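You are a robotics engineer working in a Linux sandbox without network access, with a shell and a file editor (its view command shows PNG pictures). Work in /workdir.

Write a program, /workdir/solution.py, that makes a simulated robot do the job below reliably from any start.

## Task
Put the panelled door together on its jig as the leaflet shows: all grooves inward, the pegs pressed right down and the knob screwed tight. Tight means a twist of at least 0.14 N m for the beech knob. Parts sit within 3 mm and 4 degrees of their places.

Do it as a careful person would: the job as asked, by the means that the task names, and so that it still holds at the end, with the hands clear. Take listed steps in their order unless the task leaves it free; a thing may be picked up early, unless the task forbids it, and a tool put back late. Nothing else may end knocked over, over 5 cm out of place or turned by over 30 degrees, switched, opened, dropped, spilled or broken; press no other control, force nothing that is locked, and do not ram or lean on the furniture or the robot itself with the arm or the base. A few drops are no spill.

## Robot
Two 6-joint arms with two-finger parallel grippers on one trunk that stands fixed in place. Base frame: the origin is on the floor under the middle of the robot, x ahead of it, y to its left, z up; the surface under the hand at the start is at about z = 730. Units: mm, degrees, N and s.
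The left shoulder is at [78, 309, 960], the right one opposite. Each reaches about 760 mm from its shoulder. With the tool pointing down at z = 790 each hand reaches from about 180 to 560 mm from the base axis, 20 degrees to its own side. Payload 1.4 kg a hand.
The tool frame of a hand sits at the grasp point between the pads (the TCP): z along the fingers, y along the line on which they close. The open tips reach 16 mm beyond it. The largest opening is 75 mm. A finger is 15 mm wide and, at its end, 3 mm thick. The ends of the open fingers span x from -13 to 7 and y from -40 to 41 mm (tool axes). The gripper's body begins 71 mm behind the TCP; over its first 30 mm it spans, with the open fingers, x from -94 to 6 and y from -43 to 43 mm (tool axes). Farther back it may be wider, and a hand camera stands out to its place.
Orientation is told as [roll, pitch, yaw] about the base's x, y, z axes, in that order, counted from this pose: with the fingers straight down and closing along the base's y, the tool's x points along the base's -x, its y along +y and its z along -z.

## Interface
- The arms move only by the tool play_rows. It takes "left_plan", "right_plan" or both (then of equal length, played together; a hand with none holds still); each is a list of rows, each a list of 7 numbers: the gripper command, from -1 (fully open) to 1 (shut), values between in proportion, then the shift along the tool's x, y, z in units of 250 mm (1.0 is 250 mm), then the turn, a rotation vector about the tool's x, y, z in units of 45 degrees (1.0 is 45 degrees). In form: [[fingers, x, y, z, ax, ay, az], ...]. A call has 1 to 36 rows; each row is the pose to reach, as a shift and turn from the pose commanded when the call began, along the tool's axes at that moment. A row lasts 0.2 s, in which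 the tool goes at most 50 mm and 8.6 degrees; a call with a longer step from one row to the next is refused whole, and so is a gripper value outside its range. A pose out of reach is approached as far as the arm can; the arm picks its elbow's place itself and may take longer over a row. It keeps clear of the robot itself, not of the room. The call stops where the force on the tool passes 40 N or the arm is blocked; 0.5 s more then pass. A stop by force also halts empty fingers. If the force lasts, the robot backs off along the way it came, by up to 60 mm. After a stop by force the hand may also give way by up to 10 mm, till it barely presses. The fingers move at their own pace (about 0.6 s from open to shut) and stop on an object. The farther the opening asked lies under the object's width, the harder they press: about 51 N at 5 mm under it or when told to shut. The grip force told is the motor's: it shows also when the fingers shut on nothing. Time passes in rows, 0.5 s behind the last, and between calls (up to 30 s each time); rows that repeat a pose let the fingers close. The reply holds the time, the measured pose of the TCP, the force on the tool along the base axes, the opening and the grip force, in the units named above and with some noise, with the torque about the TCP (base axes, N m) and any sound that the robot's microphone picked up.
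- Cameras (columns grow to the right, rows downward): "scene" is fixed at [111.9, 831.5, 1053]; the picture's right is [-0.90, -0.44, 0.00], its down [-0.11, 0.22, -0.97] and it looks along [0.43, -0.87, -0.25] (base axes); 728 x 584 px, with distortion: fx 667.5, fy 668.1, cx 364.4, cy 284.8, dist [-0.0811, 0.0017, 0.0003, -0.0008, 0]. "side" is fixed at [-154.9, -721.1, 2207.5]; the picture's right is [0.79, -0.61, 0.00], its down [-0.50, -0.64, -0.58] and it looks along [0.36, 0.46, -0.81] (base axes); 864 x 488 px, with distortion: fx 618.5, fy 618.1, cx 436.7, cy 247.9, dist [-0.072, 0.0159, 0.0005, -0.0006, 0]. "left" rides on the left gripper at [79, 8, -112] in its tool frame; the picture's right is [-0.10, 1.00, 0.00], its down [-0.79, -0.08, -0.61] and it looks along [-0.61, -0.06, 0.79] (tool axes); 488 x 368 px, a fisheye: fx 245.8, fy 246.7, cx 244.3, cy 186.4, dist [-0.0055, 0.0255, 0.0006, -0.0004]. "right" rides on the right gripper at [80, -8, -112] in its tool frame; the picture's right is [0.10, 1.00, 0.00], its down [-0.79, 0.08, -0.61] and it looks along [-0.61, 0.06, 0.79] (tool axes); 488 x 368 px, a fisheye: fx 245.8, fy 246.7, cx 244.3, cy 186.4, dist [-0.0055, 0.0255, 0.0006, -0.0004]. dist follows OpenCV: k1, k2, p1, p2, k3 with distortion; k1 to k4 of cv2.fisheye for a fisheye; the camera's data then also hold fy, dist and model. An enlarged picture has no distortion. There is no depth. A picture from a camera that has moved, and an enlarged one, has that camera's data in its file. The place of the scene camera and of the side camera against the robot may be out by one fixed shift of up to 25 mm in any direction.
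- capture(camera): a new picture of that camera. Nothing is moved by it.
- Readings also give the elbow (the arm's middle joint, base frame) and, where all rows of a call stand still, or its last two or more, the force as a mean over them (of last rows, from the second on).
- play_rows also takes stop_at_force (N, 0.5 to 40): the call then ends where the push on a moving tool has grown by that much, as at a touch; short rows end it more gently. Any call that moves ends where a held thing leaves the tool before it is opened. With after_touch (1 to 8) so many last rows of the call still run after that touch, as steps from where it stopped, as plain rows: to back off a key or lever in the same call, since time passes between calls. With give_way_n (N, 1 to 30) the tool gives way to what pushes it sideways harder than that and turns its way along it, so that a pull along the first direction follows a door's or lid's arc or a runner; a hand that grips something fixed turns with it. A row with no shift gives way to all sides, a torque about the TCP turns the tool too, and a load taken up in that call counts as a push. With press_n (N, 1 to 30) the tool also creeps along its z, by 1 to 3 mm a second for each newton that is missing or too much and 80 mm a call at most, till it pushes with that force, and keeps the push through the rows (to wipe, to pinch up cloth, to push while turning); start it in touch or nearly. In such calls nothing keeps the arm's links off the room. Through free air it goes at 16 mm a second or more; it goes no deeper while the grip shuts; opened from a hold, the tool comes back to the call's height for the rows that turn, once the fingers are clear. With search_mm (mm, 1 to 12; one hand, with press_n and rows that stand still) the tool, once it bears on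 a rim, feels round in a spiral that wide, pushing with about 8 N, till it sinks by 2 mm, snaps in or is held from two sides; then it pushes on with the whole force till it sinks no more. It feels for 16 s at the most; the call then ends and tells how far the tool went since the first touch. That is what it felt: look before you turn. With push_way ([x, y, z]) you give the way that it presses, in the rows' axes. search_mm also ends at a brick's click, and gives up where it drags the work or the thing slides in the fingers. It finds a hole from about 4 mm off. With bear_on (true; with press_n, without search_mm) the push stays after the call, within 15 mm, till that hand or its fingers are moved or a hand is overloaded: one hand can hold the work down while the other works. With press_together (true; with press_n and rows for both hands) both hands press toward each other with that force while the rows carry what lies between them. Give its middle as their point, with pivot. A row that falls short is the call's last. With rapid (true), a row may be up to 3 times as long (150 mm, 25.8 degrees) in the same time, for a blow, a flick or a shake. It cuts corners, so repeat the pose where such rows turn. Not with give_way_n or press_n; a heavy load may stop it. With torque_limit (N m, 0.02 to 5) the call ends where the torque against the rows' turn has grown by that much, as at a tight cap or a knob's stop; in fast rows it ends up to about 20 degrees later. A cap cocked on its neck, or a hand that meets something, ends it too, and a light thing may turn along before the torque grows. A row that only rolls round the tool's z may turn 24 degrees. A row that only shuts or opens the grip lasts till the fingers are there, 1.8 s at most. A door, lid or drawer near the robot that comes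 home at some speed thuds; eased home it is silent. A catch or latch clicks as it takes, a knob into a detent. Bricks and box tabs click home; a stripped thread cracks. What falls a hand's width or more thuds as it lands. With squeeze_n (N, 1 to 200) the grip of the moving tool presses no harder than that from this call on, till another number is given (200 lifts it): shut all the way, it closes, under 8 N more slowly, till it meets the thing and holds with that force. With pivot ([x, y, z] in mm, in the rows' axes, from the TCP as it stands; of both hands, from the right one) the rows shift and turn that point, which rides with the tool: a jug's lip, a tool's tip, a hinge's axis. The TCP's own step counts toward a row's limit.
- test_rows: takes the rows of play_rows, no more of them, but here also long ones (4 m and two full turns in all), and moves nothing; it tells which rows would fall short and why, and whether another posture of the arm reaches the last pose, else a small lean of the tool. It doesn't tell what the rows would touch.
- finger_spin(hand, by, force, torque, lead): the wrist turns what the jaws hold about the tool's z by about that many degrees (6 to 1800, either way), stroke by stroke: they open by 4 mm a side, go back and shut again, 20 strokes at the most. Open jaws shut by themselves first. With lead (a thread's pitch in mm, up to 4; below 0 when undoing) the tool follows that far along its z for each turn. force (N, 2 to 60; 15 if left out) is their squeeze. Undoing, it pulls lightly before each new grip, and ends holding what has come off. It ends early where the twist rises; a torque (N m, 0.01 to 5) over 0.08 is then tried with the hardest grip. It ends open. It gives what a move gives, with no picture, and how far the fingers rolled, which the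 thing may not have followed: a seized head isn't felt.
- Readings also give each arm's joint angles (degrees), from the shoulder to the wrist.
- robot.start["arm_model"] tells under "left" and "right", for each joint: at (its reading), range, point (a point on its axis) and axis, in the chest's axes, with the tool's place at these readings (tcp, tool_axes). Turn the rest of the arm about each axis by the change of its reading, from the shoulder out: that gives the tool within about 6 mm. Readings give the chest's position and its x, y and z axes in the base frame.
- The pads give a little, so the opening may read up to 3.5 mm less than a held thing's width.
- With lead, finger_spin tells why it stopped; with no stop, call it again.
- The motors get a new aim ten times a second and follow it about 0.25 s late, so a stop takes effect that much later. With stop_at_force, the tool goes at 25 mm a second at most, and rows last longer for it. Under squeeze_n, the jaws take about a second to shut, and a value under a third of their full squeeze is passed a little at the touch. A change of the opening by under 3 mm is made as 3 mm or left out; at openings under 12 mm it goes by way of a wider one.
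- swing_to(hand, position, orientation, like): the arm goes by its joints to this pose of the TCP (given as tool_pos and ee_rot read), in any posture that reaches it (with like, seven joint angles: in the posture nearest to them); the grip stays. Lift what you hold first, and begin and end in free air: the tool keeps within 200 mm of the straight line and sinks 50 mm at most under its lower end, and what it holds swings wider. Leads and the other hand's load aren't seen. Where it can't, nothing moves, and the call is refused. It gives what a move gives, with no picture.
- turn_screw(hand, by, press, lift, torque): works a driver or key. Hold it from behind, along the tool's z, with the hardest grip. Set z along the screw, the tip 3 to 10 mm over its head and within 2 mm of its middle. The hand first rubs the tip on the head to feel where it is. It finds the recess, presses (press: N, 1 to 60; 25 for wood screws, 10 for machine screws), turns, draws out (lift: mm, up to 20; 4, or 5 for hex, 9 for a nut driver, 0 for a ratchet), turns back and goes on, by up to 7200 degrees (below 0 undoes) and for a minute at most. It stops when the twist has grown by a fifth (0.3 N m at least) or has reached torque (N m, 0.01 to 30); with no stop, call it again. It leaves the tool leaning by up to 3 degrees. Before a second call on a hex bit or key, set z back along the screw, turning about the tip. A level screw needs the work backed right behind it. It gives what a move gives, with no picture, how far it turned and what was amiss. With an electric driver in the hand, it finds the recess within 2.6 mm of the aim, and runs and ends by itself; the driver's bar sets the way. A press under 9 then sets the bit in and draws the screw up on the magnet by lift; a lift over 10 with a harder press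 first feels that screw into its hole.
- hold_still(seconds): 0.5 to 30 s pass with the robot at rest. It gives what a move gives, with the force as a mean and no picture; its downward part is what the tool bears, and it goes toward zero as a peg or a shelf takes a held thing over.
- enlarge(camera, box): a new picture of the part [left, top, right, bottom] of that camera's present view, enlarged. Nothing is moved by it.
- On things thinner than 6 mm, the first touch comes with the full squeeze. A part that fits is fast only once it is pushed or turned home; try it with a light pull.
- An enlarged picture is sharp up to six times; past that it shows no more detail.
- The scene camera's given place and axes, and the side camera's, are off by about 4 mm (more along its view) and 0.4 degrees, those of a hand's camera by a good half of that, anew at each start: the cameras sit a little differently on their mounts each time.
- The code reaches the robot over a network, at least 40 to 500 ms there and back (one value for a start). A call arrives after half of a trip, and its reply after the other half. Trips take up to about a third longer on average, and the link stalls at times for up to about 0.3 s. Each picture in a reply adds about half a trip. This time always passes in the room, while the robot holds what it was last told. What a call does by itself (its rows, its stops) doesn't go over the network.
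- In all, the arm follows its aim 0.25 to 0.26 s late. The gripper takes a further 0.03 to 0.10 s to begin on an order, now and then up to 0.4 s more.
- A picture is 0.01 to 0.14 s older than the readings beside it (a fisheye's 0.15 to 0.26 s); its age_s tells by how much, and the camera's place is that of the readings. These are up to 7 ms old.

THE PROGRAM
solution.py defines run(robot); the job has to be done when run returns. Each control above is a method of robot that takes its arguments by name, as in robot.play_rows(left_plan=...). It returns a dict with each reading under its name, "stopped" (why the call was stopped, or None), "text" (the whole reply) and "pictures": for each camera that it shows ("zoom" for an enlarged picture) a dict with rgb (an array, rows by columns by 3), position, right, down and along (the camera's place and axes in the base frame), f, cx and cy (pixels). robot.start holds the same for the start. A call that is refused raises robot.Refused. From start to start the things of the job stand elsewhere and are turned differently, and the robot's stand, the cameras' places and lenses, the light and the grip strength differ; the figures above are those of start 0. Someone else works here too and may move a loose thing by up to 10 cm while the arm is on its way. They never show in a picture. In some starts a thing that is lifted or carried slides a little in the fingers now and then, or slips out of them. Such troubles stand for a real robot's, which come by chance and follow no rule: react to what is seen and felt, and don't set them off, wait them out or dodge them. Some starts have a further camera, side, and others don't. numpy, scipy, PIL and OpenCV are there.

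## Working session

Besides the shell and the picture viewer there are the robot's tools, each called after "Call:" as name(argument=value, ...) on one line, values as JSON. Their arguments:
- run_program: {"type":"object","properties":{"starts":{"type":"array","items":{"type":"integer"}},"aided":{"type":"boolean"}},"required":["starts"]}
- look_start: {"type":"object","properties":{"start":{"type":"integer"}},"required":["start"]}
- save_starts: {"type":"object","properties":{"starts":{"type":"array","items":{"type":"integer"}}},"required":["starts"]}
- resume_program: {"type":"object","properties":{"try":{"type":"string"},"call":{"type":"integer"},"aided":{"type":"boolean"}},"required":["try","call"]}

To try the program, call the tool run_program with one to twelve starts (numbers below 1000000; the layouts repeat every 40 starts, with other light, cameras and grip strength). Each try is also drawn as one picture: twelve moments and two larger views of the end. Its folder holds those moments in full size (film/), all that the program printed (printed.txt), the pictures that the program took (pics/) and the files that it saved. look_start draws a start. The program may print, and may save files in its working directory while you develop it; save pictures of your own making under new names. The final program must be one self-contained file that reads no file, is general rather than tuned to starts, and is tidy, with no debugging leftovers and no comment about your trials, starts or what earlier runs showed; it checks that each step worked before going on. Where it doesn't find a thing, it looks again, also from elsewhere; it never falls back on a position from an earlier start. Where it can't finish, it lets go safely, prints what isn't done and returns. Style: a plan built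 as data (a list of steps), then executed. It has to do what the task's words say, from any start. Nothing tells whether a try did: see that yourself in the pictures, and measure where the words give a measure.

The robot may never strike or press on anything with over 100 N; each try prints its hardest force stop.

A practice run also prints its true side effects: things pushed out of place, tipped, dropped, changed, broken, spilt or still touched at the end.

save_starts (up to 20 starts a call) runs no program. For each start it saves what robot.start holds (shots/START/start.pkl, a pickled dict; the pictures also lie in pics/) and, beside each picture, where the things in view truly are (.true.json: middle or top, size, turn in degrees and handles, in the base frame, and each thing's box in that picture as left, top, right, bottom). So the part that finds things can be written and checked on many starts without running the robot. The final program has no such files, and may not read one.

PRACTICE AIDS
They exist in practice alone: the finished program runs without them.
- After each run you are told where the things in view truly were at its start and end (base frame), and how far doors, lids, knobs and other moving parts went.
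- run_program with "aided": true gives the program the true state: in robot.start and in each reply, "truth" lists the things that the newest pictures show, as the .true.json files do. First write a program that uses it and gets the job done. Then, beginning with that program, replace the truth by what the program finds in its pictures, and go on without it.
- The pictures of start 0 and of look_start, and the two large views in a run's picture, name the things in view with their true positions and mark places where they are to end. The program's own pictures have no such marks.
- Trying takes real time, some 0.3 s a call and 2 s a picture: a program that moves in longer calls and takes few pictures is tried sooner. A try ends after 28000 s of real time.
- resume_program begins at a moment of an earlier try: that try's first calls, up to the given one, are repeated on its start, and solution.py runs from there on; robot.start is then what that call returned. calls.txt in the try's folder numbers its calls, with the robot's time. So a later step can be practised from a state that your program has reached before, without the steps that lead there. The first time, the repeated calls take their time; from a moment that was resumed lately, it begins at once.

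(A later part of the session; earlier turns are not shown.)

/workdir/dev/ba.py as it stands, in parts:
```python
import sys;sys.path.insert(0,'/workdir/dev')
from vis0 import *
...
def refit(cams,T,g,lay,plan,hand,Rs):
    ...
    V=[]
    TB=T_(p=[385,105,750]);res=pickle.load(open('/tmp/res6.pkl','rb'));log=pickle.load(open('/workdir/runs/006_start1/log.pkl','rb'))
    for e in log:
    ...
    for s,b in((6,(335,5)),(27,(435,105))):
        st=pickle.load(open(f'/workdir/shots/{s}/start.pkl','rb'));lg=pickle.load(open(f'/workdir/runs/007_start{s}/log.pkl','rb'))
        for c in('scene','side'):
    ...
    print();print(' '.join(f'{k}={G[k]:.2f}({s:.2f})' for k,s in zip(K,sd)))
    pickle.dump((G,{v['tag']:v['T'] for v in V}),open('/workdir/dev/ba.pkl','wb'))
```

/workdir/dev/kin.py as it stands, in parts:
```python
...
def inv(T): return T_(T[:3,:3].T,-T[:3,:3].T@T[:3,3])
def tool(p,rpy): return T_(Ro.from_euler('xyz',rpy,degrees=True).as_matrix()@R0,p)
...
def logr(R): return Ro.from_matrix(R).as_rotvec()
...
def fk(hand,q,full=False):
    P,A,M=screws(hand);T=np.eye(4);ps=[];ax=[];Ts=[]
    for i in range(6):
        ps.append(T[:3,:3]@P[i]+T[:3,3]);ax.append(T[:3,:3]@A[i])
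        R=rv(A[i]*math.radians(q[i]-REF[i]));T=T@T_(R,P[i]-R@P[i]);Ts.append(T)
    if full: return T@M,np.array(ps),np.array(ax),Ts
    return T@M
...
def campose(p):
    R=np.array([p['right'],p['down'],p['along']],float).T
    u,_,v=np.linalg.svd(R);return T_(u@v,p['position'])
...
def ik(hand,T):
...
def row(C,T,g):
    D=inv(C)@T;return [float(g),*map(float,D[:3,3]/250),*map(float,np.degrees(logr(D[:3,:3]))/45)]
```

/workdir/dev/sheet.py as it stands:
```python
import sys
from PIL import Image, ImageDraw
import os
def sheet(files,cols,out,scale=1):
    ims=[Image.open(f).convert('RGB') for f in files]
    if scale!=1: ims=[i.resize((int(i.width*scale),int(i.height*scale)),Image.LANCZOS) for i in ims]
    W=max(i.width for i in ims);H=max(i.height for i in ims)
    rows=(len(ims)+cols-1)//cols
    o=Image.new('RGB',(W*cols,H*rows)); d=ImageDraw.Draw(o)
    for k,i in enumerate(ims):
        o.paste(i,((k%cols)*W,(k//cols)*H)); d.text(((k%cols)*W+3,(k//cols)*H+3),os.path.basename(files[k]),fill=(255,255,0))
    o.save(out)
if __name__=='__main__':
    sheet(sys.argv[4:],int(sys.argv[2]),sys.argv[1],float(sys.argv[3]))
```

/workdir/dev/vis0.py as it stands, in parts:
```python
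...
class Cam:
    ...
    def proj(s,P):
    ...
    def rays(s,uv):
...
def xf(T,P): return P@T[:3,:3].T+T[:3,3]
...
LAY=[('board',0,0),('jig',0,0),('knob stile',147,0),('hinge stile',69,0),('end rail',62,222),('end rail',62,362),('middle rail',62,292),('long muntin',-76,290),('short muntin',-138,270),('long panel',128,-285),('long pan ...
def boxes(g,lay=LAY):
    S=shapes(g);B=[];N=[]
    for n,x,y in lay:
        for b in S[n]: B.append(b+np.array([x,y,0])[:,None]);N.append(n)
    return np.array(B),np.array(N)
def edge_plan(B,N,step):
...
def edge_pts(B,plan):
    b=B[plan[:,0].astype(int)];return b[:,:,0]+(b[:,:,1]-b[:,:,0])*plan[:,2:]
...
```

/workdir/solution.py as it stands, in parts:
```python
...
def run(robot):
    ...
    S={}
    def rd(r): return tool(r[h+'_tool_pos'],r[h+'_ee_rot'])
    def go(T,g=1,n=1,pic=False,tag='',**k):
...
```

```bash
cd /workdir; cat > dev/cal0.py <<'E'
import sys;sys.path.insert(0,'/workdir/dev')
from ba import *
from scipy.optimize import least_squares
G,Ts=pickle.load(open('/workdir/dev/ba.pkl','rb'))
TB=T_(p=[385,105,750])
log=pickle.load(open('/workdir/runs/006_start1/log.pkl','rb'))
def rq(r,h): return ik(h,tool(r[h+'_tool_pos'],r[h+'_ee_rot']))
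def jac(h,q):
    T,P,A,_=fk(h,q,True);return np.r_[np.cross(A,T[:3,3]-P).T/1000,A.T]
def grav(h,q):
    T,P,A,_=fk(h,q,True);m=[(1,(P[1]+P[2])/2,1.4),(2,(P[2]+P[3])/2,1.0),(3,P[4],.45),(5,T[:3,3]-110*T[:3,2]-44*T[:3,0],1.0)]
    return np.array([sum(A[j]@np.cross(c-P[j],[0,0,-9.81*w])/1000 for l,c,w in m if l>=j) for j in range(6)])
def err(A,B):
    D=inv(A)@B;p=np.array([0,-60,130.]);return np.r_[A[:3,:3]@(D[:3,:3]@p+D[:3,3]-p),A[:3,:3]@np.degrees(logr(D[:3,:3]))*3]
M={}
for h in('left','right'):
    E=[e for e in log if e['hand']==h and e['tag'] in Ts]
    C0=inv(tool(E[0]['read'][h+'_tool_pos'],E[0]['read'][h+'_ee_rot']))@campose(E[0]['pics'][0])
    def pred(x,q): return fk(h,q+x[:6]+x[12:18]*grav(h,q))@C0@T_(rv(np.radians(x[9:12])),x[6:9])
    for sg in(1e-4,.3):
        f=lambda x:np.r_[np.concatenate([err(pred(x,rq(e['read'],h)),TB@Ts[e['tag']]) for e in E]),.5*x/np.r_[[3]*6,[2]*3,[.3]*3,[sg]*6]]
        x=least_squares(f,np.zeros(18)).x;print(h,x);print('rms',np.sqrt((f(x)[:-18].reshape(-1,6)**2).mean(0)))
    print(f(x)[:-18].reshape(-1,6));M[h]=(x,C0)
h='left';x,C0=M[h]
lg=pickle.load(open('/workdir/runs/008_start1/log.pkl','rb'))
t=np.array([-jac(h,rq(e['read'],h)).T@np.r_[e['read']['left_mean force'],e['read']['left_moment']] for e in lg]);d=np.radians([ik(h,e['cmd'])-rq(e['read'],h) for e in lg])
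print('kp',(t*d).sum(0)/(d*d).sum(0))
plan=edge_plan(*boxes(G,LAY),5)
for e in lg:
    if e['pic']:
        q=rq(e['read'],h);P=fk(h,q+x[:6]+x[12:18]*grav(h,q))@C0@T_(rv(np.radians(x[9:12])),x[6:9])
        T,ql=refit([Cam(e['pic'])],inv(TB)@P,G,LAY,plan,h,(8,5,3,2));print(e['tag'],round(ql,2),err(P,TB@T),e['read']['left_mean force'],e['read']['left_tool_pos'])
E
python3 dev/cal0.py
```

```text
left [-0.68 -1.6   2.65 -3.23 -0.86  1.82  0.93  2.17 -3.67  0.14  0.21  0.08  0.    0.    0.   -0.    0.    0.  ]
rms [1.59 1.66 1.01 0.59 0.68 0.44]
left [-0.69 -2.77  1.68 -3.19 -0.84  1.81  0.99  1.79 -2.73  0.12  0.16  0.04 -0.    0.11  0.24  0.43  0.39  0.  ]
rms [1.04 1.75 0.38 0.57 0.58 0.43]
[[-0.48  1.52  0.29 -0.22 -0.7   0.75]
 [ 0.67  1.93  0.16 -0.63  0.06 -0.46]
 [-0.28  1.26 -0.32 -0.22 -0.8   0.46]
 [ 0.07  1.07  0.04 -0.89 -0.27 -0.62]
 [-0.5   0.45 -0.28  0.16 -0.21  0.67]
 [-0.09  0.56 -0.23 -0.23  0.02 -0.35]
 [-1.74 -1.62 -0.11  0.57 -0.53 -0.04]
 [ 0.33 -0.59  0.35 -0.19  0.85  0.02]
 [-1.25 -2.18 -0.85  0.5   0.06 -0.3 ]
 [-2.46 -2.93 -0.02  1.25 -0.78 -0.05]
 [-0.13  2.86  0.62 -0.25 -0.91  0.07]]
right [ 1.01  0.02 -0.01 -0.28  2.76  0.64 -1.96 -1.58 -0.62 -0.08 -0.07  0.07 -0.    0.    0.    0.   -0.    0.  ]
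rms [0.41 0.77 0.39 0.72 0.58 0.42]
right [ 1.07 -0.5   0.33  0.01  2.79  0.71 -2.09 -2.49  0.59 -0.09 -0.07  0.09  0.    0.04 -0.11  0.47 -0.22  0.  ]
rms [0.49 0.6  0.39 0.59 0.38 0.42]
[[ 0.55 -0.64 -0.6  -0.71 -0.01  0.53]
 [ 0.47 -0.13  0.43 -0.07 -0.07 -0.69]
 [-0.01  0.26  0.35 -0.4   0.26 -0.37]
 [ 0.45  0.3   0.05 -0.49 -0.56 -0.17]
 [-0.2  -0.22 -0.1  -0.94  0.15 -0.07]
 [-0.95  1.11  0.37 -0.2  -0.5   0.54]
 [ 0.15  0.82 -0.49  0.78 -0.61 -0.12]]
kp [21.92 47.07 57.97 11.84 -0.95  2.97]
j4 0.76 [-0.48  0.   -0.38  0.57 -0.39  0.59] [-1.09, 0.44, -0.08] [391.4, 234.9, 850.4]
j8 0.74 [-0.7  -0.21 -0.63  0.65 -0.26  0.69] [-0.74, 0.35, -0.12] [389.3, 234.7, 850.9]
j4 0.75 [-0.92 -1.06 -0.48  1.06 -0.3   0.02] [0.72, -0.11, 0.03] [392.1, 235.2, 849.6]
j0 0.74 [-0.95 -1.22 -0.44  0.99 -0.14 -0.25] [1.45, -0.43, -0.04] [395.2, 234.7, 847.2]
j-3 0.75 [-0.9  -1.21 -0.7   1.14 -0.04 -0.41] [0.9, -0.1, -0.19] [396.1, 235.0, 847.8]
j0 0.76 [-0.74 -0.54 -0.68  0.65 -0.29  0.31] [0.14, -0.08, -0.24] [393.8, 234.4, 848.2]
 0.67 [-1.01 -0.82 -1.04  0.71  0.05 -0.39] [0.01, -0.1, 0.61] [397.1, 235.0, 794.4]
z 0.65 [-1.14 -0.66 -1.36  0.78  0.09 -0.12] [-0.08, 0.03, 0.58] [397.7, 234.6, 784.5]
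z 0.7 [-1.27 -0.43 -1.5   1.06  0.42 -0.14] [-0.48, 0.08, 0.68] [397.5, 234.5, 770.6]
z 0.71 [-1.51 -0.78 -1.41  0.78  0.24 -0.14] [-0.92, 0.18, 8.13] [397.7, 234.9, 765.3]
z 0.7 [-1.63 -0.46 -1.03  1.03  0.26 -0.1 ] [-1.67, 0.54, 13.92] [397.8, 234.6, 764.9]
z 0.69 [-1.71 -0.57 -1.31  0.94  0.33 -0.1 ] [-0.24, 0.18, 8.61] [397.9, 234.7, 765.2]
z 0.69 [-1.59 -0.81 -1.62  1.02  0.52 -0.17] [-0.08, 0.0, -0.86] [390.8, 236.3, 774.1]
x 0.68 [-1.21 -0.26 -1.7   0.86 -0.18  0.2 ] [-1.03, 0.23, -0.01] [415.4, 226.2, 778.0]
x 0.68 [-2.32 -1.27 -1.33  0.93 -0.   -0.55] [-3.06, 0.36, 0.44] [425.8, 225.8, 779.5]
x 0.68 [-4.27 -1.46 -1.21  0.61  0.01 -0.79] [-5.39, -0.2, 1.72] [427.8, 225.8, 781.4]
x 0.69 [-2.51 -0.81 -1.79  0.65 -0.25 -0.69] [0.23, -0.56, 3.14] [426.2, 225.4, 780.3]
x 0.67 [-1.71  0.4  -1.97  0.79 -0.11 -0.03] [1.62, -0.47, -0.41] [413.1, 225.9, 772.3]
```

```bash
cd /workdir; cat > solution.py <<'E'
import sys;sys.path.insert(0,'/workdir/dev')
import numpy as np, pickle
from vis0 import *
np.set_printoptions(precision=2,suppress=True,linewidth=200)
def run(robot):
    h='left';log=[]
    sc=Cam(robot.start['pictures']['scene'])
    def shot(tag,p,o,g,hand=False):
        robot.swing_to(hand=h,position=p,orientation=o)
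        r=robot.play_rows(left_plan=[[g,0,0,0,0,0,0]]*5)
        e=dict(tag=tag,read=r,pics=[])
        if hand:
            e['pics']=[robot.capture(camera=h)['pictures'][h],robot.enlarge(camera=h,box=[144,90,344,290])['pictures']['zoom']]
        else:
            u=sc.proj(xf(inv(sc.T),np.array([p])+[0,0,70]))[0]
            e['pics']=[robot.enlarge(camera='scene',box=[int(max(u[0]-170,0)),int(max(u[1]-150,0)),int(u[0]+170),int(u[1]+150)])['pictures']['zoom']]
        print(tag,g,r['left_finger_gap']);log.append(e)
    p=[370,330,960]
    shot('side',p,[-12,0,21],-1)
    shot('front',p,[0,-12,111],-1)
    shot('frontshut',p,[0,-12,111],1)
    shot('back',p,[0,12,-69],-1)
    for g in(-1,-.5,0,.5,.8,1): shot(f'h{g}',[420,620,800],[0,0,30],g,True)
    pickle.dump(log,open('log.pkl','wb'))
E
cat > /tmp/a.py <<'E'
import sys,glob;sys.path.insert(0,'/workdir/dev')
from vis0 import *
import pickle
from PIL import Image
log={e['tag']:e for e in pickle.load(open(glob.glob('/workdir/runs/009*/log.pkl')[0],'rb'))}
off=np.array([-0.68,-1.6,2.65,-3.23,-0.86,1.82])
def plane(cam,T,o,u,v,nu,nv,k=3):
    a,b=np.meshgrid(np.arange(nu*k)/k,np.arange(nv*k)/k);P=np.array(o)+a.reshape(-1,1)*u+b.reshape(-1,1)*v
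    q=cam.proj(xf(inv(T),P)).astype(np.float32).reshape(nv*k,nu*k,2)
    im=cv2.remap(cam.rgb,q[...,0],q[...,1],cv2.INTER_CUBIC);im=(255*(im/255.)**.55).astype(np.uint8)
    for i in range(0,nu,20): im[::3,i*k]=(0,255,255);cv2.putText(im,str(int(np.dot(o,u)+i)),(i*k+2,12),0,.4,(255,255,0))
    for i in range(0,nv,20): im[i*k,::3]=(0,255,255);cv2.putText(im,str(int(np.dot(o,v)+i)),(2,i*k+12),0,.4,(255,255,0))
    return im
X,Y,Z=np.eye(3);ims=[]
for t,o,u in(('side',[-120,38,-220],X),('front',[0,-120,-220],Y),('frontshut',[0,-120,-220],Y)):
    r=log[t]['read'];T=fk('left',ik('left',tool(r['left_tool_pos'],r['left_ee_rot']))+off);c=Cam(log[t]['pics'][0])
    ims.append(plane(c,inv(T)@c.T,o,u,Z,240,280));print((inv(T)@c.T)[:3,3])
Image.fromarray(np.hstack(ims)).save('/tmp/o1.png')
Image.fromarray(np.hstack([log[f'h{g}']['pics'][1]['rgb'] for g in(-1,0,.8,1)])).save('/tmp/o2.png')
E
```

```text
(no output)
```

Call:
run_program(starts=[1])

```text
start 1: the program ran to its end; ended at 41 s after 36 calls; force stops 0; side effects: none; picture: runs/009_start1/film.png
truly, at the start (base frame, mm): knob stile middle [532.0, 105.0, 766.0], turned -90.0 degrees; end rail middle [447.0, 327.0, 760.0], turned -90.0 degrees; end rail middle [447.0, 467.0, 760.0], turned -90.0 degrees; middle rail middle [447.0, 397.0, 760.0], turned -90.0 degrees; long muntin middle [309.0, 395.0, 760.0], turned -90.0 degrees; short muntin middle [247.0, 375.0, 760.0], turned -90.0 degrees; long panel middle [513.0, -180.0, 759.0], turned -90.0 degrees; short panel middle [337.0, -127.0, 759.0], turned -90.0 degrees; long panel middle [426.0, -180.0, 759.0], turned -90.0 degrees; short panel middle [337.0, -244.0, 759.0], turned -90.0 degrees; walnut peg middle [257.0, -100.0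, 769.0], turned -90.0 degrees; walnut peg middle [257.0, -138.0, 769.0], turned -90.0 degrees; walnut peg middle [257.0, -176.0, 769.0], turned -90.0 degrees; walnut peg middle [257.0, -214.0, 769.0], turned -90.0 degrees; beech knob middle [257.0, -267.0, 765.0], turned -90.0 degrees; door jig board middle [385.0, 105.0, 747.0], turned -90.0 degrees
truly, at the end (base frame, mm): knob stile middle [532.0, 105.0, 766.0], turned -90.0 degrees; end rail middle [447.0, 327.0, 760.0], turned -90.0 degrees; end rail middle [447.0, 467.0, 760.0], turned -90.0 degrees; middle rail middle [447.0, 397.0, 760.0], turned -90.0 degrees; long muntin middle [309.0, 395.0, 760.0], turned -90.0 degrees; short muntin middle [247.0, 375.0, 760.0], turned -90.0 degrees; long panel middle [513.0, -180.0, 759.0], turned -90.0 degrees; short panel middle [337.0, -127.0, 759.0], turned -90.0 degrees; long panel middle [426.0, -180.0, 759.0], turned -90.0 degrees; short panel middle [337.0, -244.0, 759.0], turned -90.0 degrees; walnut peg middle [257.0, -100.0, 769.0], turned -90.0 degrees; walnut peg middle [257.0, -138.0, 769.0], turned -90.0 degrees; walnut peg middle [257.0, -176.0, 769.0], turned -90.0 degrees; walnut peg middle [257.0, -214.0, 769.0], turned -90.0 degrees; beech knob middle [257.0, -267.0, 765.0], turned -90.0 degrees; door jig board middle [385.0, 105.0, 747.0], turned -90.0 degrees
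side -1 75.0
front -1 75.0
frontshut 1 0.0
back -1 75.0
h-1 -1 75.0
h-0.5 -0.5 56.0
h0 0 37.9
h0.5 0.5 19.0
h0.8 0.8 8.0
h1 1 0.0
```

```bash
cd /workdir; python3 /tmp/a.py
```

```text
[ -25.27514795  548.60863405 -315.82268784]
[-629.09053042  -21.55934159  -77.35695524]
[-629.37908464  -23.28540285  -76.67032051]
```

View /tmp/o1.png

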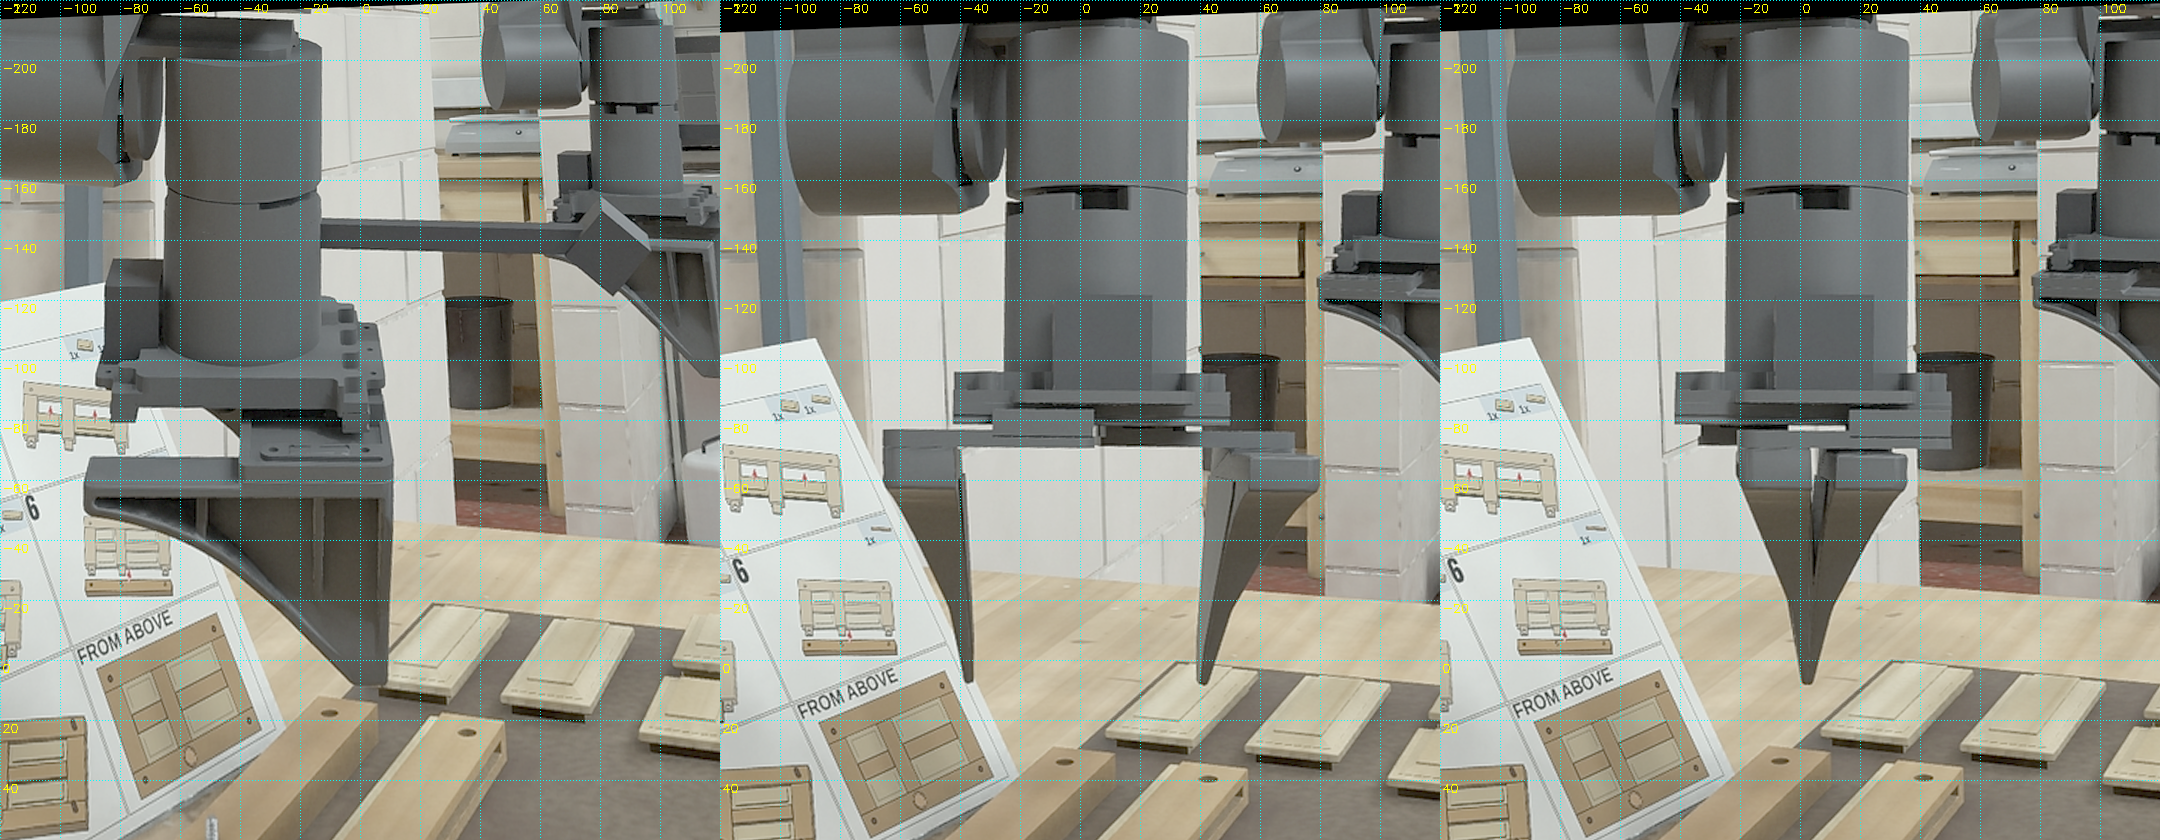

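View /tmp/o2.png

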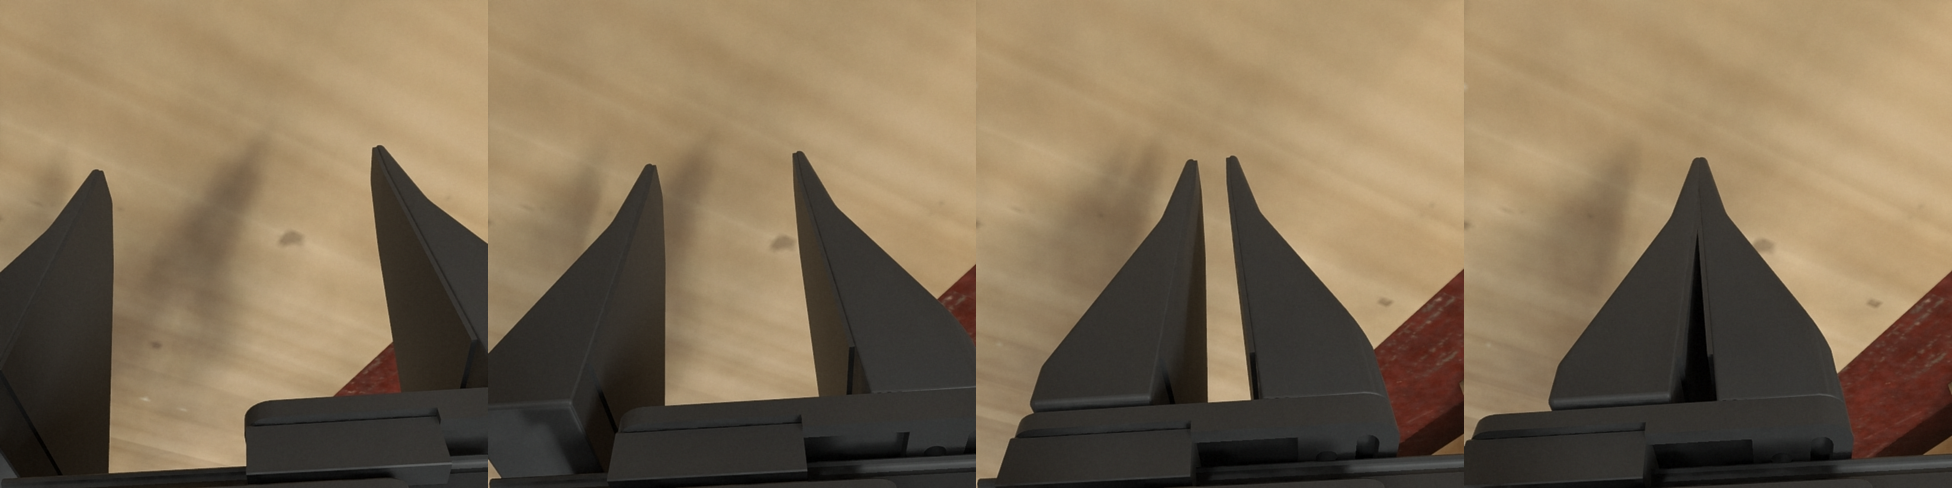

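```bash
cd /workdir; cat > /tmp/a.py <<'E'
import sys;sys.path.insert(0,'/workdir/dev')
from ba import *
import json
G,Ts=pickle.load(open('/workdir/dev/ba.pkl','rb'))
plan=edge_plan(*boxes(G,LAY),8)
def load(s,c):
    cam=Cam(pickle.load(open(f'/workdir/shots/{s}/start.pkl','rb'))['pictures'][c])
    t=[t for t in json.load(open(f'/workdir/shots/{s}/pics/000_side.true.json'))['things'] if t['name']=='knob stile'][0]
    TB=T_(p=[t['centre'][0]-147,t['centre'][1],750]);T,q=refit([cam],inv(TB)@cam.T,G,LAY,plan,None,(25,18,12,8,5,4,2))
    return cam,T,TB
def tri(obs,base):
    A=np.zeros((3,3));b=np.zeros(3);L=[]
    for (cam,T,TB),uv in obs:
        if base: T=TB@T
        d=T[:3,:3]@cam.rays(np.array([uv],float))[0];M=np.eye(3)-np.outer(d,d);A+=M;b+=M@T[:3,3];L.append((M,T[:3,3]))
    p=np.linalg.solve(A,b);return p,[round(np.linalg.norm(M@(p-o)),1) for M,o in L]
s0,s1,s3,s5=[load(s,'scene') for s in(0,1,3,5)];d1,d3,d5,d21=[load(s,'side') for s in(1,3,5,21)]
print('slab left front top',tri([(s0,(559,428)),(s1,(564,419)),(d5,(689,362)),(d21,(497,374))],1))
print('slab left front bot',tri([(s0,(550,527)),(s1,(557,484)),(d5,(685,388)),(d21,(495,396))],1))
print('slab right front top',tri([(d3,(279,327)),(s5,(253,376)),(s1,(607,195))],1))
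print('leaflet top left',tri([(s0,(52,160)),(s1,(50,164)),(d21,(166,238))],0))
print('leaflet top right',tri([(s0,(251,147)),(s1,(273,127)),(s3,(186,122)),(d21,(267,109))],0))
print('leaflet bot left',tri([(s0,(141,360)),(s1,(142,376)),(s3,(143,414)),(d21,(277,346))],0))
print('leaflet bot right',tri([(s0,(320,290)),(s1,(341,275)),(s3,(287,272)),(d21,(342,200))],0))
E
python3 /tmp/a.py
```

```text
slab left front top (array([160.59, 408.86, 844.41]), [np.float64(9.8), np.float64(3.8), np.float64(18.2), np.float64(21.9)])
slab left front bot (array([157.41, 419.75, 784.53]), [np.float64(6.9), np.float64(3.9), np.float64(18.0), np.float64(15.7)])
slab right front top (array([ 163.46, -416.54,  857.14]), [np.float64(10.7), np.float64(11.5), np.float64(1.7)])
leaflet top left (array([378.75, 225.07, 244.53]), [np.float64(53.2), np.float64(16.3), np.float64(41.1)])
leaflet top right (array([ 353.95, -203.72,  238.04]), [np.float64(34.0), np.float64(19.4), np.float64(5.2), np.float64(48.5)])
leaflet bot left (array([234.08, 256.31,   5.12]), [np.float64(64.0), np.float64(28.5), np.float64(24.0), np.float64(20.2)])
leaflet bot right (array([ 207.69, -196.49,  -11.23]), [np.float64(32.8), np.float64(4.3), np.float64(21.1), np.float64(42.3)])
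```

```bash
cd /workdir; cat > /tmp/b.py <<'E'
exec(open('/tmp/a.py').read().split('s0,s1')[0])
def load(s,c):
    cam=Cam(pickle.load(open(f'/workdir/shots/{s}/start.pkl','rb'))['pictures'][c])
    t=[t for t in json.load(open(f'/workdir/shots/{s}/pics/000_side.true.json'))['things'] if t['name']=='knob stile'][0]
    TB=T_(p=[t['centre'][0]-147,t['centre'][1],750]);best=None
    for dx in(-12,0,12):
      for dy in(-12,0,12):
        T,q=refit([cam],inv(TB)@cam.T@T_(p=[dx,dy,0]),G,LAY,plan,None,(8,6,4,2))
        if best is None or q>best[1]: best=T,q
    print(s,c,best[1],(TB@best[0])[:3,3]-cam.T[:3,3])
    return cam,best[0],TB
s0,s1,s3,s5=[load(s,'scene') for s in(0,1,3,5)];d0,d1,d3,d5,d21,d24=[load(s,'side') for s in(0,1,3,5,21,24)]
print('slab left front top',tri([(s0,(559,428)),(s1,(564,419)),(d5,(689,362)),(d21,(497,374))],1))
print('slab left front bot',tri([(s0,(550,527)),(s1,(557,484)),(d5,(685,388)),(d21,(495,396))],1))
print('slab right front top',tri([(d3,(279,327)),(s5,(253,376)),(s1,(607,195))],1))
def onz(o,uv,z=-20):
    cam,T,TB=o;d=T[:3,:3]@cam.rays(np.array([uv],float))[0];return T[:3,3]+d*(z-T[2,3])/d[2]
print('bl',onz(s0,(141,360)),onz(s1,(142,376)),onz(s3,(143,414)),onz(d21,(277,346)),onz(d24,(290,391)))
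print('br',onz(s0,(320,290)),onz(s1,(341,275)),onz(s3,(287,272)),onz(d21,(342,200)),onz(d24,(378,235)))
print('tl0',tri([(s0,(52,160)),(d0,(523,108))],0),'tr0',tri([(s0,(251,147)),(d0,(626,201))],0),'tr3',tri([(s3,(186,122)),(d3,(626,218))],0))
E
python3 /tmp/b.py
```

```text
0 scene 0.7797570850202429 [ -3.29 -10.3   -4.07]
1 scene 0.8139059304703476 [ 2.05  7.31 -3.83]
3 scene 0.7994746059544658 [-6.52 14.62 -8.31]
5 scene 0.7851153039832285 [ -2.29 -10.85   0.46]
0 side 0.7649700598802395 [-2.07 -8.89 -4.74]
1 side 0.8188277087033747 [ 2.2   9.33 -7.07]
3 side 0.7379972565157751 [ -6.85  16.31 -11.81]
5 side 0.8698140200286123 [ -3.87 -11.1   -5.64]
21 side 0.846031746031746 [-10.82  -5.01  -6.03]
24 side 0.8719898605830165 [13.54 -0.21 -9.55]
slab left front top (array([160.6 , 408.86, 844.41]), [np.float64(9.8), np.float64(3.8), np.float64(18.2), np.float64(21.9)])
slab left front bot (array([157.41, 419.75, 784.53]), [np.float64(6.9), np.float64(3.9), np.float64(18.0), np.float64(15.6)])
slab right front top (array([ 160.65, -415.29,  857.63]), [np.float64(8.0), np.float64(6.5), np.float64(1.6)])
bl [261.54 140.87 -20.  ] [303.43 220.43 -20.  ] [259.47 253.95 -20.  ] [246.1  262.65 -20.  ] [295.75 300.39 -20.  ]
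br [ 231.08 -294.93  -20.  ] [ 215.91 -224.72  -20.  ] [ 190.25 -176.2   -20.  ] [ 250.3  -189.36  -20.  ] [ 200.89 -128.66  -20.  ]
tl0 (array([396.63, 142.25, 243.57]), [np.float64(0.1), np.float64(0.1)]) tr0 (array([ 367.67, -279.81,  243.36]), [np.float64(0.1), np.float64(0.1)]) tr3 (array([278.41, -53.1 , 257.03]), [np.float64(16.1), np.float64(16.1)])
```

```bash
cd /workdir; cat > /tmp/c.py <<'E'
exec(open('/tmp/b.py').read().split('s0,s1,s3')[0])
ims=[]
for s,c in((5,'side'),(21,'scene'),(3,'side'),(0,'scene')):
    cam,T,TB=load(s,c);T=TB@T;im=cam.rgb.copy();im=(255*(im/255.)**.6).astype(np.uint8)
    B=np.array([[[-70,160],[-415,415],[792,852]]],float);P=edge_pts(B,edge_plan(B,['x'],8));P=xf(inv(T),P);P=P[P[:,2]>100]
    for u in cam.proj(P):
        if np.abs(u).max()<2000: cv2.circle(im,tuple(int(round(a)) for a in u),1,(0,255,0),-1)
    Image.fromarray(im).save(f'/tmp/p{s}.png')
E
python3 /tmp/c.py; python3 dev/sheet.py /tmp/o1.png 2 0.9 /tmp/p{5,3,21,0}.png
```

```text
5 side 0.8698140200286123 [ -3.87 -11.1   -5.64]
21 scene 0.7583497053045186 [-9.73  2.31 -5.74]
3 side 0.7379972565157751 [ -6.85  16.31 -11.81]
0 scene 0.7797570850202429 [ -3.29 -10.3   -4.07]
```

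View /tmp/o1.png

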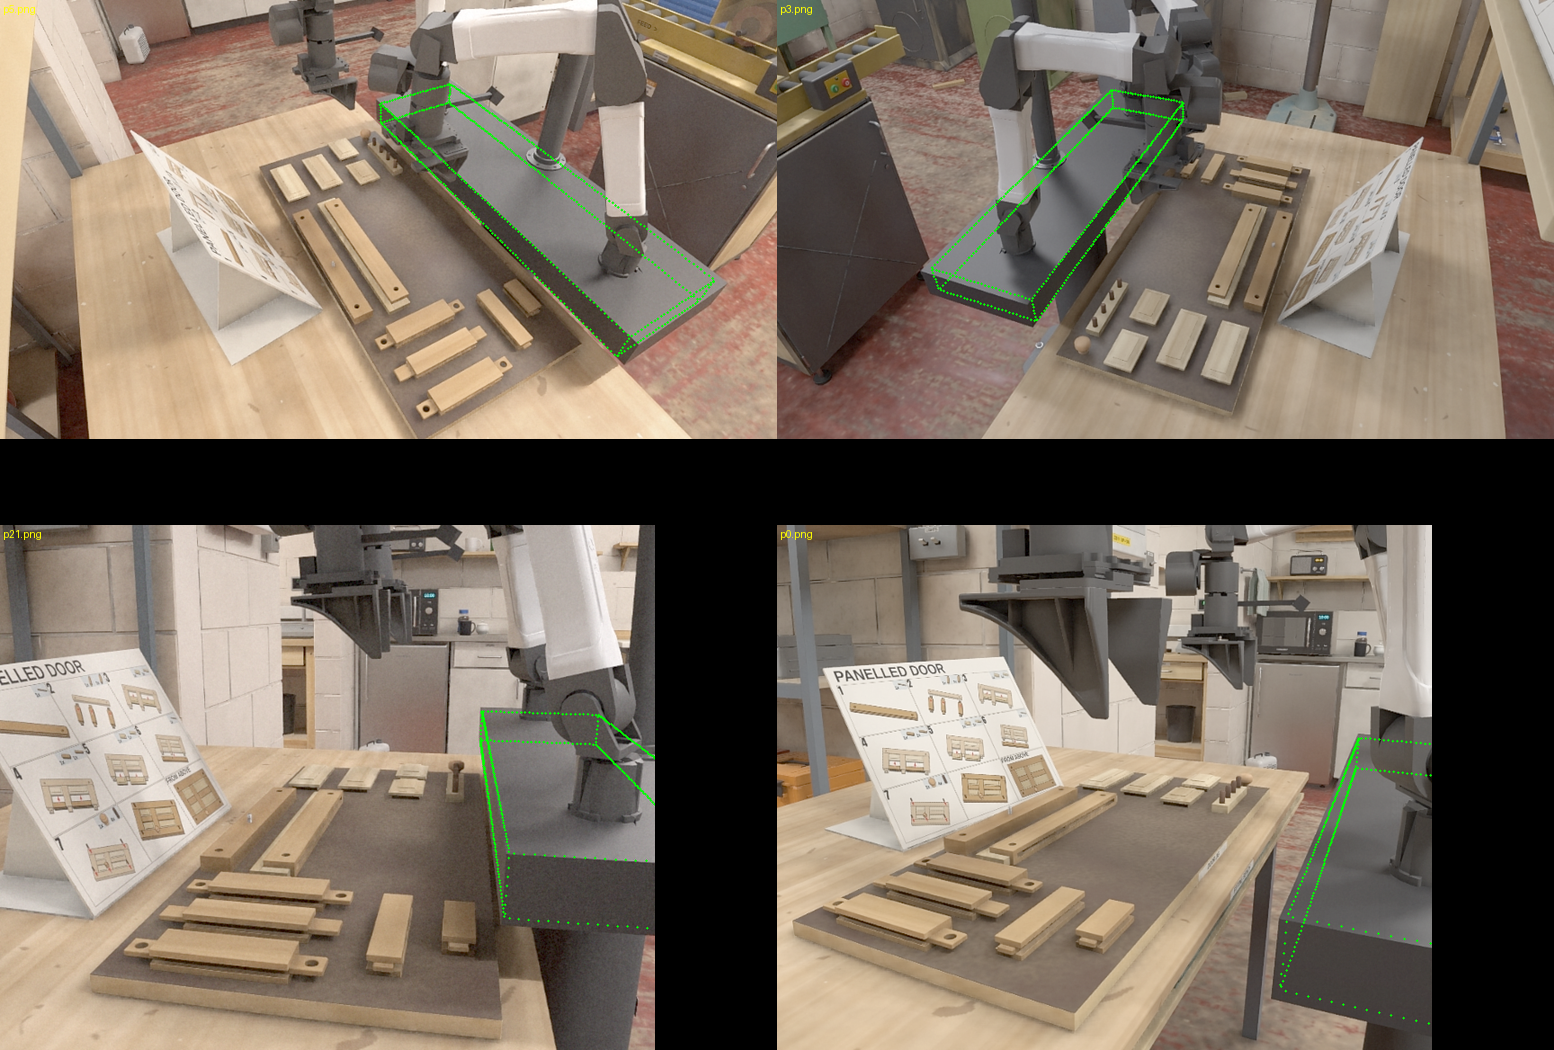

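```bash
cd /workdir; cat > solution.py <<'E'
import sys;sys.path.insert(0,'/workdir/dev')
import numpy as np, pickle, time
from kin import *
np.set_printoptions(precision=2,suppress=True,linewidth=200)
def run(robot):
    h='left';S={};rng=np.random.default_rng(0);log=[]
    def rd(r): return tool(r[h+'_tool_pos'],r[h+'_ee_rot'])
    def play(qs):
        C=S['c'];Ts=[fk(h,q) for q in qs];r=robot.play_rows(left_plan=[row(C,T,1) for T in Ts]);S['c']=Ts[-1];S['q']=ik(h,rd(r));S['T']=rd(r);S['qc']=qs[-1]
    p=np.array([430,150,860.]);robot.swing_to(hand='right',position=[300,-330,950],orientation=[0,0,0]);robot.swing_to(hand=h,position=list(p),orientation=[0,0,0]);S['c']=tool(p,[0,0,0]);play([ik(h,S['c'])]*3)
    ds=np.array([.3,.72,.6,.6,.66,.52]);dk=np.array([.15,.5,.35,.2,.3,.15]);sg=np.array([1,1,-1,1,1,1])
    def dith(a,n,hold=1,end=.6): return lambda q:[q+sg*ds*(-1)**k*b for k,b in enumerate(np.linspace(a,end,n)) for _ in range(hold)]+[q]
    def comp(q): return [q+dk*np.sign(q-S['q'])]*2
    def kick(q):
        e=q-S['q'];s=np.sign(e)*(np.abs(e)>.06);return [q+ds*s*1.0,q+dk*s]
    def back(q):
        return [q-sg*2*ds,q-sg*2*ds,q-sg*ds*.5,q+sg*dk,q+sg*dk]
    st={'plain':lambda q:[q]*2,'comp':comp,'kick':kick,'back':back,'d2':dith(2,8),'d3':dith(3,12),'d2l':dith(2.2,20,1,.9),'dh':dith(1.6,8,2)}
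    t=time.time()
    for name,f in st.items():
        E=[];Q=[]
        for i in range(14):
            T=tool(np.array(S['T'][:3,3]*.8+.2*p)+rng.normal(0,2.5,3),rng.normal(0,.4,3));q=ik(h,T);q0=S['q'];play(f(q));E.append(S['T'][:3,3]-T[:3,3]);Q.append(S['q']-q);log.append((name,q0,q,S['q']))
        print(name,'mean',np.mean(E,0),'sd',np.std(E,0),'q',np.mean(Q,0),np.std(Q,0),round(time.time()-t))
    pickle.dump(log,open('log.pkl','wb'))
E
```

```text
(no output)
```

Call:
run_program(starts=[1,2])

```text
start 1: the program ran to its end; ended at 297 s after 115 calls; force stops 0; side effects: none; picture: runs/010_start1/film.png
truly, at the start (base frame, mm): knob stile middle [532.0, 105.0, 766.0], turned -90.0 degrees; end rail middle [447.0, 327.0, 760.0], turned -90.0 degrees; end rail middle [447.0, 467.0, 760.0], turned -90.0 degrees; middle rail middle [447.0, 397.0, 760.0], turned -90.0 degrees; long muntin middle [309.0, 395.0, 760.0], turned -90.0 degrees; short muntin middle [247.0, 375.0, 760.0], turned -90.0 degrees; long panel middle [513.0, -180.0, 759.0], turned -90.0 degrees; short panel middle [337.0, -127.0, 759.0], turned -90.0 degrees; long panel middle [426.0, -180.0, 759.0], turned -90.0 degrees; short panel middle [337.0, -244.0, 759.0], turned -90.0 degrees; walnut peg middle [257.0, -100.0, 769.0], turned -90.0 degrees; walnut peg middle [257.0, -138.0, 769.0], turned -90.0 degrees; walnut peg middle [257.0, -176.0, 769.0], turned -90.0 degrees; walnut peg middle [257.0, -214.0, 769.0], turned -90.0 degrees; beech knob middle [257.0, -267.0, 765.0], turned -90.0 degrees; door jig board middle [385.0, 105.0, 747.0], turned -90.0 degrees
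truly, at the end (base frame, mm): knob stile middle [532.0, 105.0, 766.0], turned -90.0 degrees; end rail middle [447.0, 327.0, 760.0], turned -90.0 degrees; end rail middle [447.0, 467.0, 760.0], turned -90.0 degrees; middle rail middle [447.0, 397.0, 760.0], turned -90.0 degrees; long muntin middle [309.0, 395.0, 760.0], turned -90.0 degrees; short muntin middle [247.0, 375.0, 760.0], turned -90.0 degrees; long panel middle [513.0, -180.0, 759.0], turned -90.0 degrees; short panel middle [337.0, -127.0, 759.0], turned -90.0 degrees; long panel middle [426.0, -180.0, 759.0], turned -90.0 degrees; short panel middle [337.0, -244.0, 759.0], turned -90.0 degrees; walnut peg middle [257.0, -100.0, 769.0], turned -90.0 degrees; walnut peg middle [257.0, -138.0, 769.0], turned -90.0 degrees; walnut peg middle [257.0, -176.0, 769.0], turned -90.0 degrees; walnut peg middle [257.0, -214.0, 769.0], turned -90.0 degrees; beech knob middle [257.0, -267.0, 765.0], turned -90.0 degrees; hinge stile middle [454.0, 105.0, 760.0], turned -90.0 degrees
plain mean [-1.11  0.09 -1.74] sd [0.72 1.14 2.43] q [ 0.04  0.2   0.13  0.01 -0.02 -0.03] [0.19 0.42 0.28 0.19 0.27 0.24] 8
comp mean [-0.31 -0.2  -0.5 ] sd [0.69 0.64 1.78] q [ 0.04  0.08 -0.    0.02 -0.01  0.02] [0.08 0.29 0.21 0.22 0.14 0.15] 17
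kick mean [-0.68  0.24 -0.95] sd [0.72 1.01 2.14] q [-0.01  0.05  0.17 -0.06 -0.02  0.01] [0.07 0.21 0.36 0.35 0.23 0.13] 26
back mean [0.02 0.21 1.04] sd [0.61 0.43 0.98] q [-0.06 -0.18  0.05  0.03 -0.08 -0.08] [0.07 0.18 0.23 0.18 0.11 0.11] 39
d2 mean [-0.4   0.19 -0.84] sd [0.76 0.42 0.84] q [-0.02  0.07  0.09 -0.05 -0.04 -0.09] [0.07 0.12 0.16 0.19 0.11 0.11] 56
d3 mean [-0.74  0.46 -0.84] sd [0.61 0.32 0.58] q [-0.05  0.04  0.17 -0.03 -0.06 -0.07] [0.07 0.12 0.13 0.16 0.09 0.09] 80
d2l mean [-0.48  0.46 -0.61] sd [0.54 0.38 0.48] q [-0.06  0.01  0.15 -0.05 -0.07 -0.11] [0.07 0.08 0.18 0.17 0.11 0.11] 117
dh mean [-0.07  0.22 -0.62] sd [0.43 0.52 0.82] q [-0.05  0.09  0.01 -0.03 -0.09 -0.14] [0.07 0.12 0.16 0.16 0.08 0.13] 148

start 2: the program ran to its end; ended at 267 s after 115 calls; force stops 0; side effects: none; picture: runs/010_start2/film.png
truly, at the start (base frame, mm): knob stile middle [632.0, 105.0, 766.0], turned -90.0 degrees; end rail middle [547.0, 327.0, 760.0], turned -90.0 degrees; end rail middle [547.0, 467.0, 760.0], turned -90.0 degrees; middle rail middle [547.0, 397.0, 760.0], turned -90.0 degrees; long muntin middle [409.0, 395.0, 760.0], turned -90.0 degrees; short muntin middle [347.0, 375.0, 760.0], turned -90.0 degrees; long panel middle [613.0, -180.0, 759.0], turned -90.0 degrees; short panel middle [437.0, -127.0, 759.0], turned -90.0 degrees; long panel middle [526.0, -180.0, 759.0], turned -90.0 degrees; short panel middle [437.0, -244.0, 759.0], turned -90.0 degrees; walnut peg middle [357.0, -100.0, 769.0], turned -90.0 degrees; walnut peg middle [357.0, -138.0, 769.0], turned -90.0 degrees; walnut peg middle [357.0, -176.0, 769.0], turned -90.0 degrees; walnut peg middle [357.0, -214.0, 769.0], turned -90.0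 degrees; beech knob middle [357.0, -267.0, 765.0], turned -90.0 degrees; door jig board middle [485.0, 105.0, 747.0], turned -90.0 degrees
truly, at the end (base frame, mm): knob stile middle [632.0, 105.0, 766.0], turned -90.0 degrees; end rail middle [547.0, 327.0, 760.0], turned -90.0 degrees; end rail middle [547.0, 467.0, 760.0], turned -90.0 degrees; middle rail middle [547.0, 397.0, 760.0], turned -90.0 degrees; long muntin middle [409.0, 395.0, 760.0], turned -90.0 degrees; short muntin middle [347.0, 375.0, 760.0], turned -90.0 degrees; long panel middle [613.0, -180.0, 759.0], turned -90.0 degrees; short panel middle [437.0, -127.0, 759.0], turned -90.0 degrees; long panel middle [526.0, -180.0, 759.0], turned -90.0 degrees; short panel middle [437.0, -244.0, 759.0], turned -90.0 degrees; walnut peg middle [357.0, -100.0, 769.0], turned -90.0 degrees; walnut peg middle [357.0, -138.0, 769.0], turned -90.0 degrees; walnut peg middle [357.0, -176.0, 769.0], turned -90.0 degrees; walnut peg middle [357.0, -214.0, 769.0], turned -90.0 degrees; beech knob middle [357.0, -267.0, 765.0], turned -90.0 degrees; door jig board middle [485.0, 105.0, 747.0], turned -90.0 degrees
plain mean [-0.65  0.16 -1.71] sd [0.89 1.33 2.29] q [ 0.01  0.22  0.07 -0.03  0.02  0.01] [0.21 0.46 0.32 0.25 0.19 0.28] 7
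comp mean [ 0.09  0.45 -0.9 ] sd [0.95 0.66 2.59] q [-0.03  0.18 -0.08  0.03  0.06 -0.06] [0.1  0.41 0.15 0.15 0.07 0.14] 14
kick mean [-0.57  0.41 -1.02] sd [0.75 1.06 2.07] q [-0.01  0.11  0.09 -0.    0.04 -0.05] [0.08 0.24 0.21 0.2  0.23 0.16] 21
back mean [0.14 0.65 1.15] sd [0.94 0.74 0.89] q [-0.07 -0.21  0.07  0.01  0.03 -0.15] [0.11 0.19 0.32 0.19 0.12 0.13] 32
d2 mean [-0.28  0.57 -0.69] sd [0.71 0.62 1.27] q [-0.05  0.05  0.09 -0.03  0.02 -0.03] [0.08 0.18 0.15 0.19 0.13 0.1 ] 48
d3 mean [-0.56  0.66 -0.77] sd [0.7  0.42 0.92] q [-0.08  0.02  0.17 -0.05 -0.04 -0.06] [0.05 0.14 0.14 0.14 0.11 0.09] 70
d2l mean [-0.4   0.36 -0.53] sd [0.57 0.58 0.64] q [-0.04  0.01  0.12 -0.04 -0.05 -0.07] [0.08 0.13 0.17 0.1  0.08 0.11] 102
dh mean [-0.86  0.37 -0.53] sd [1.03 0.57 0.81] q [-0.02 -0.07  0.26 -0.08 -0.05 -0.08] [0.07 0.1  0.2  0.18 0.09 0.12] 131
```

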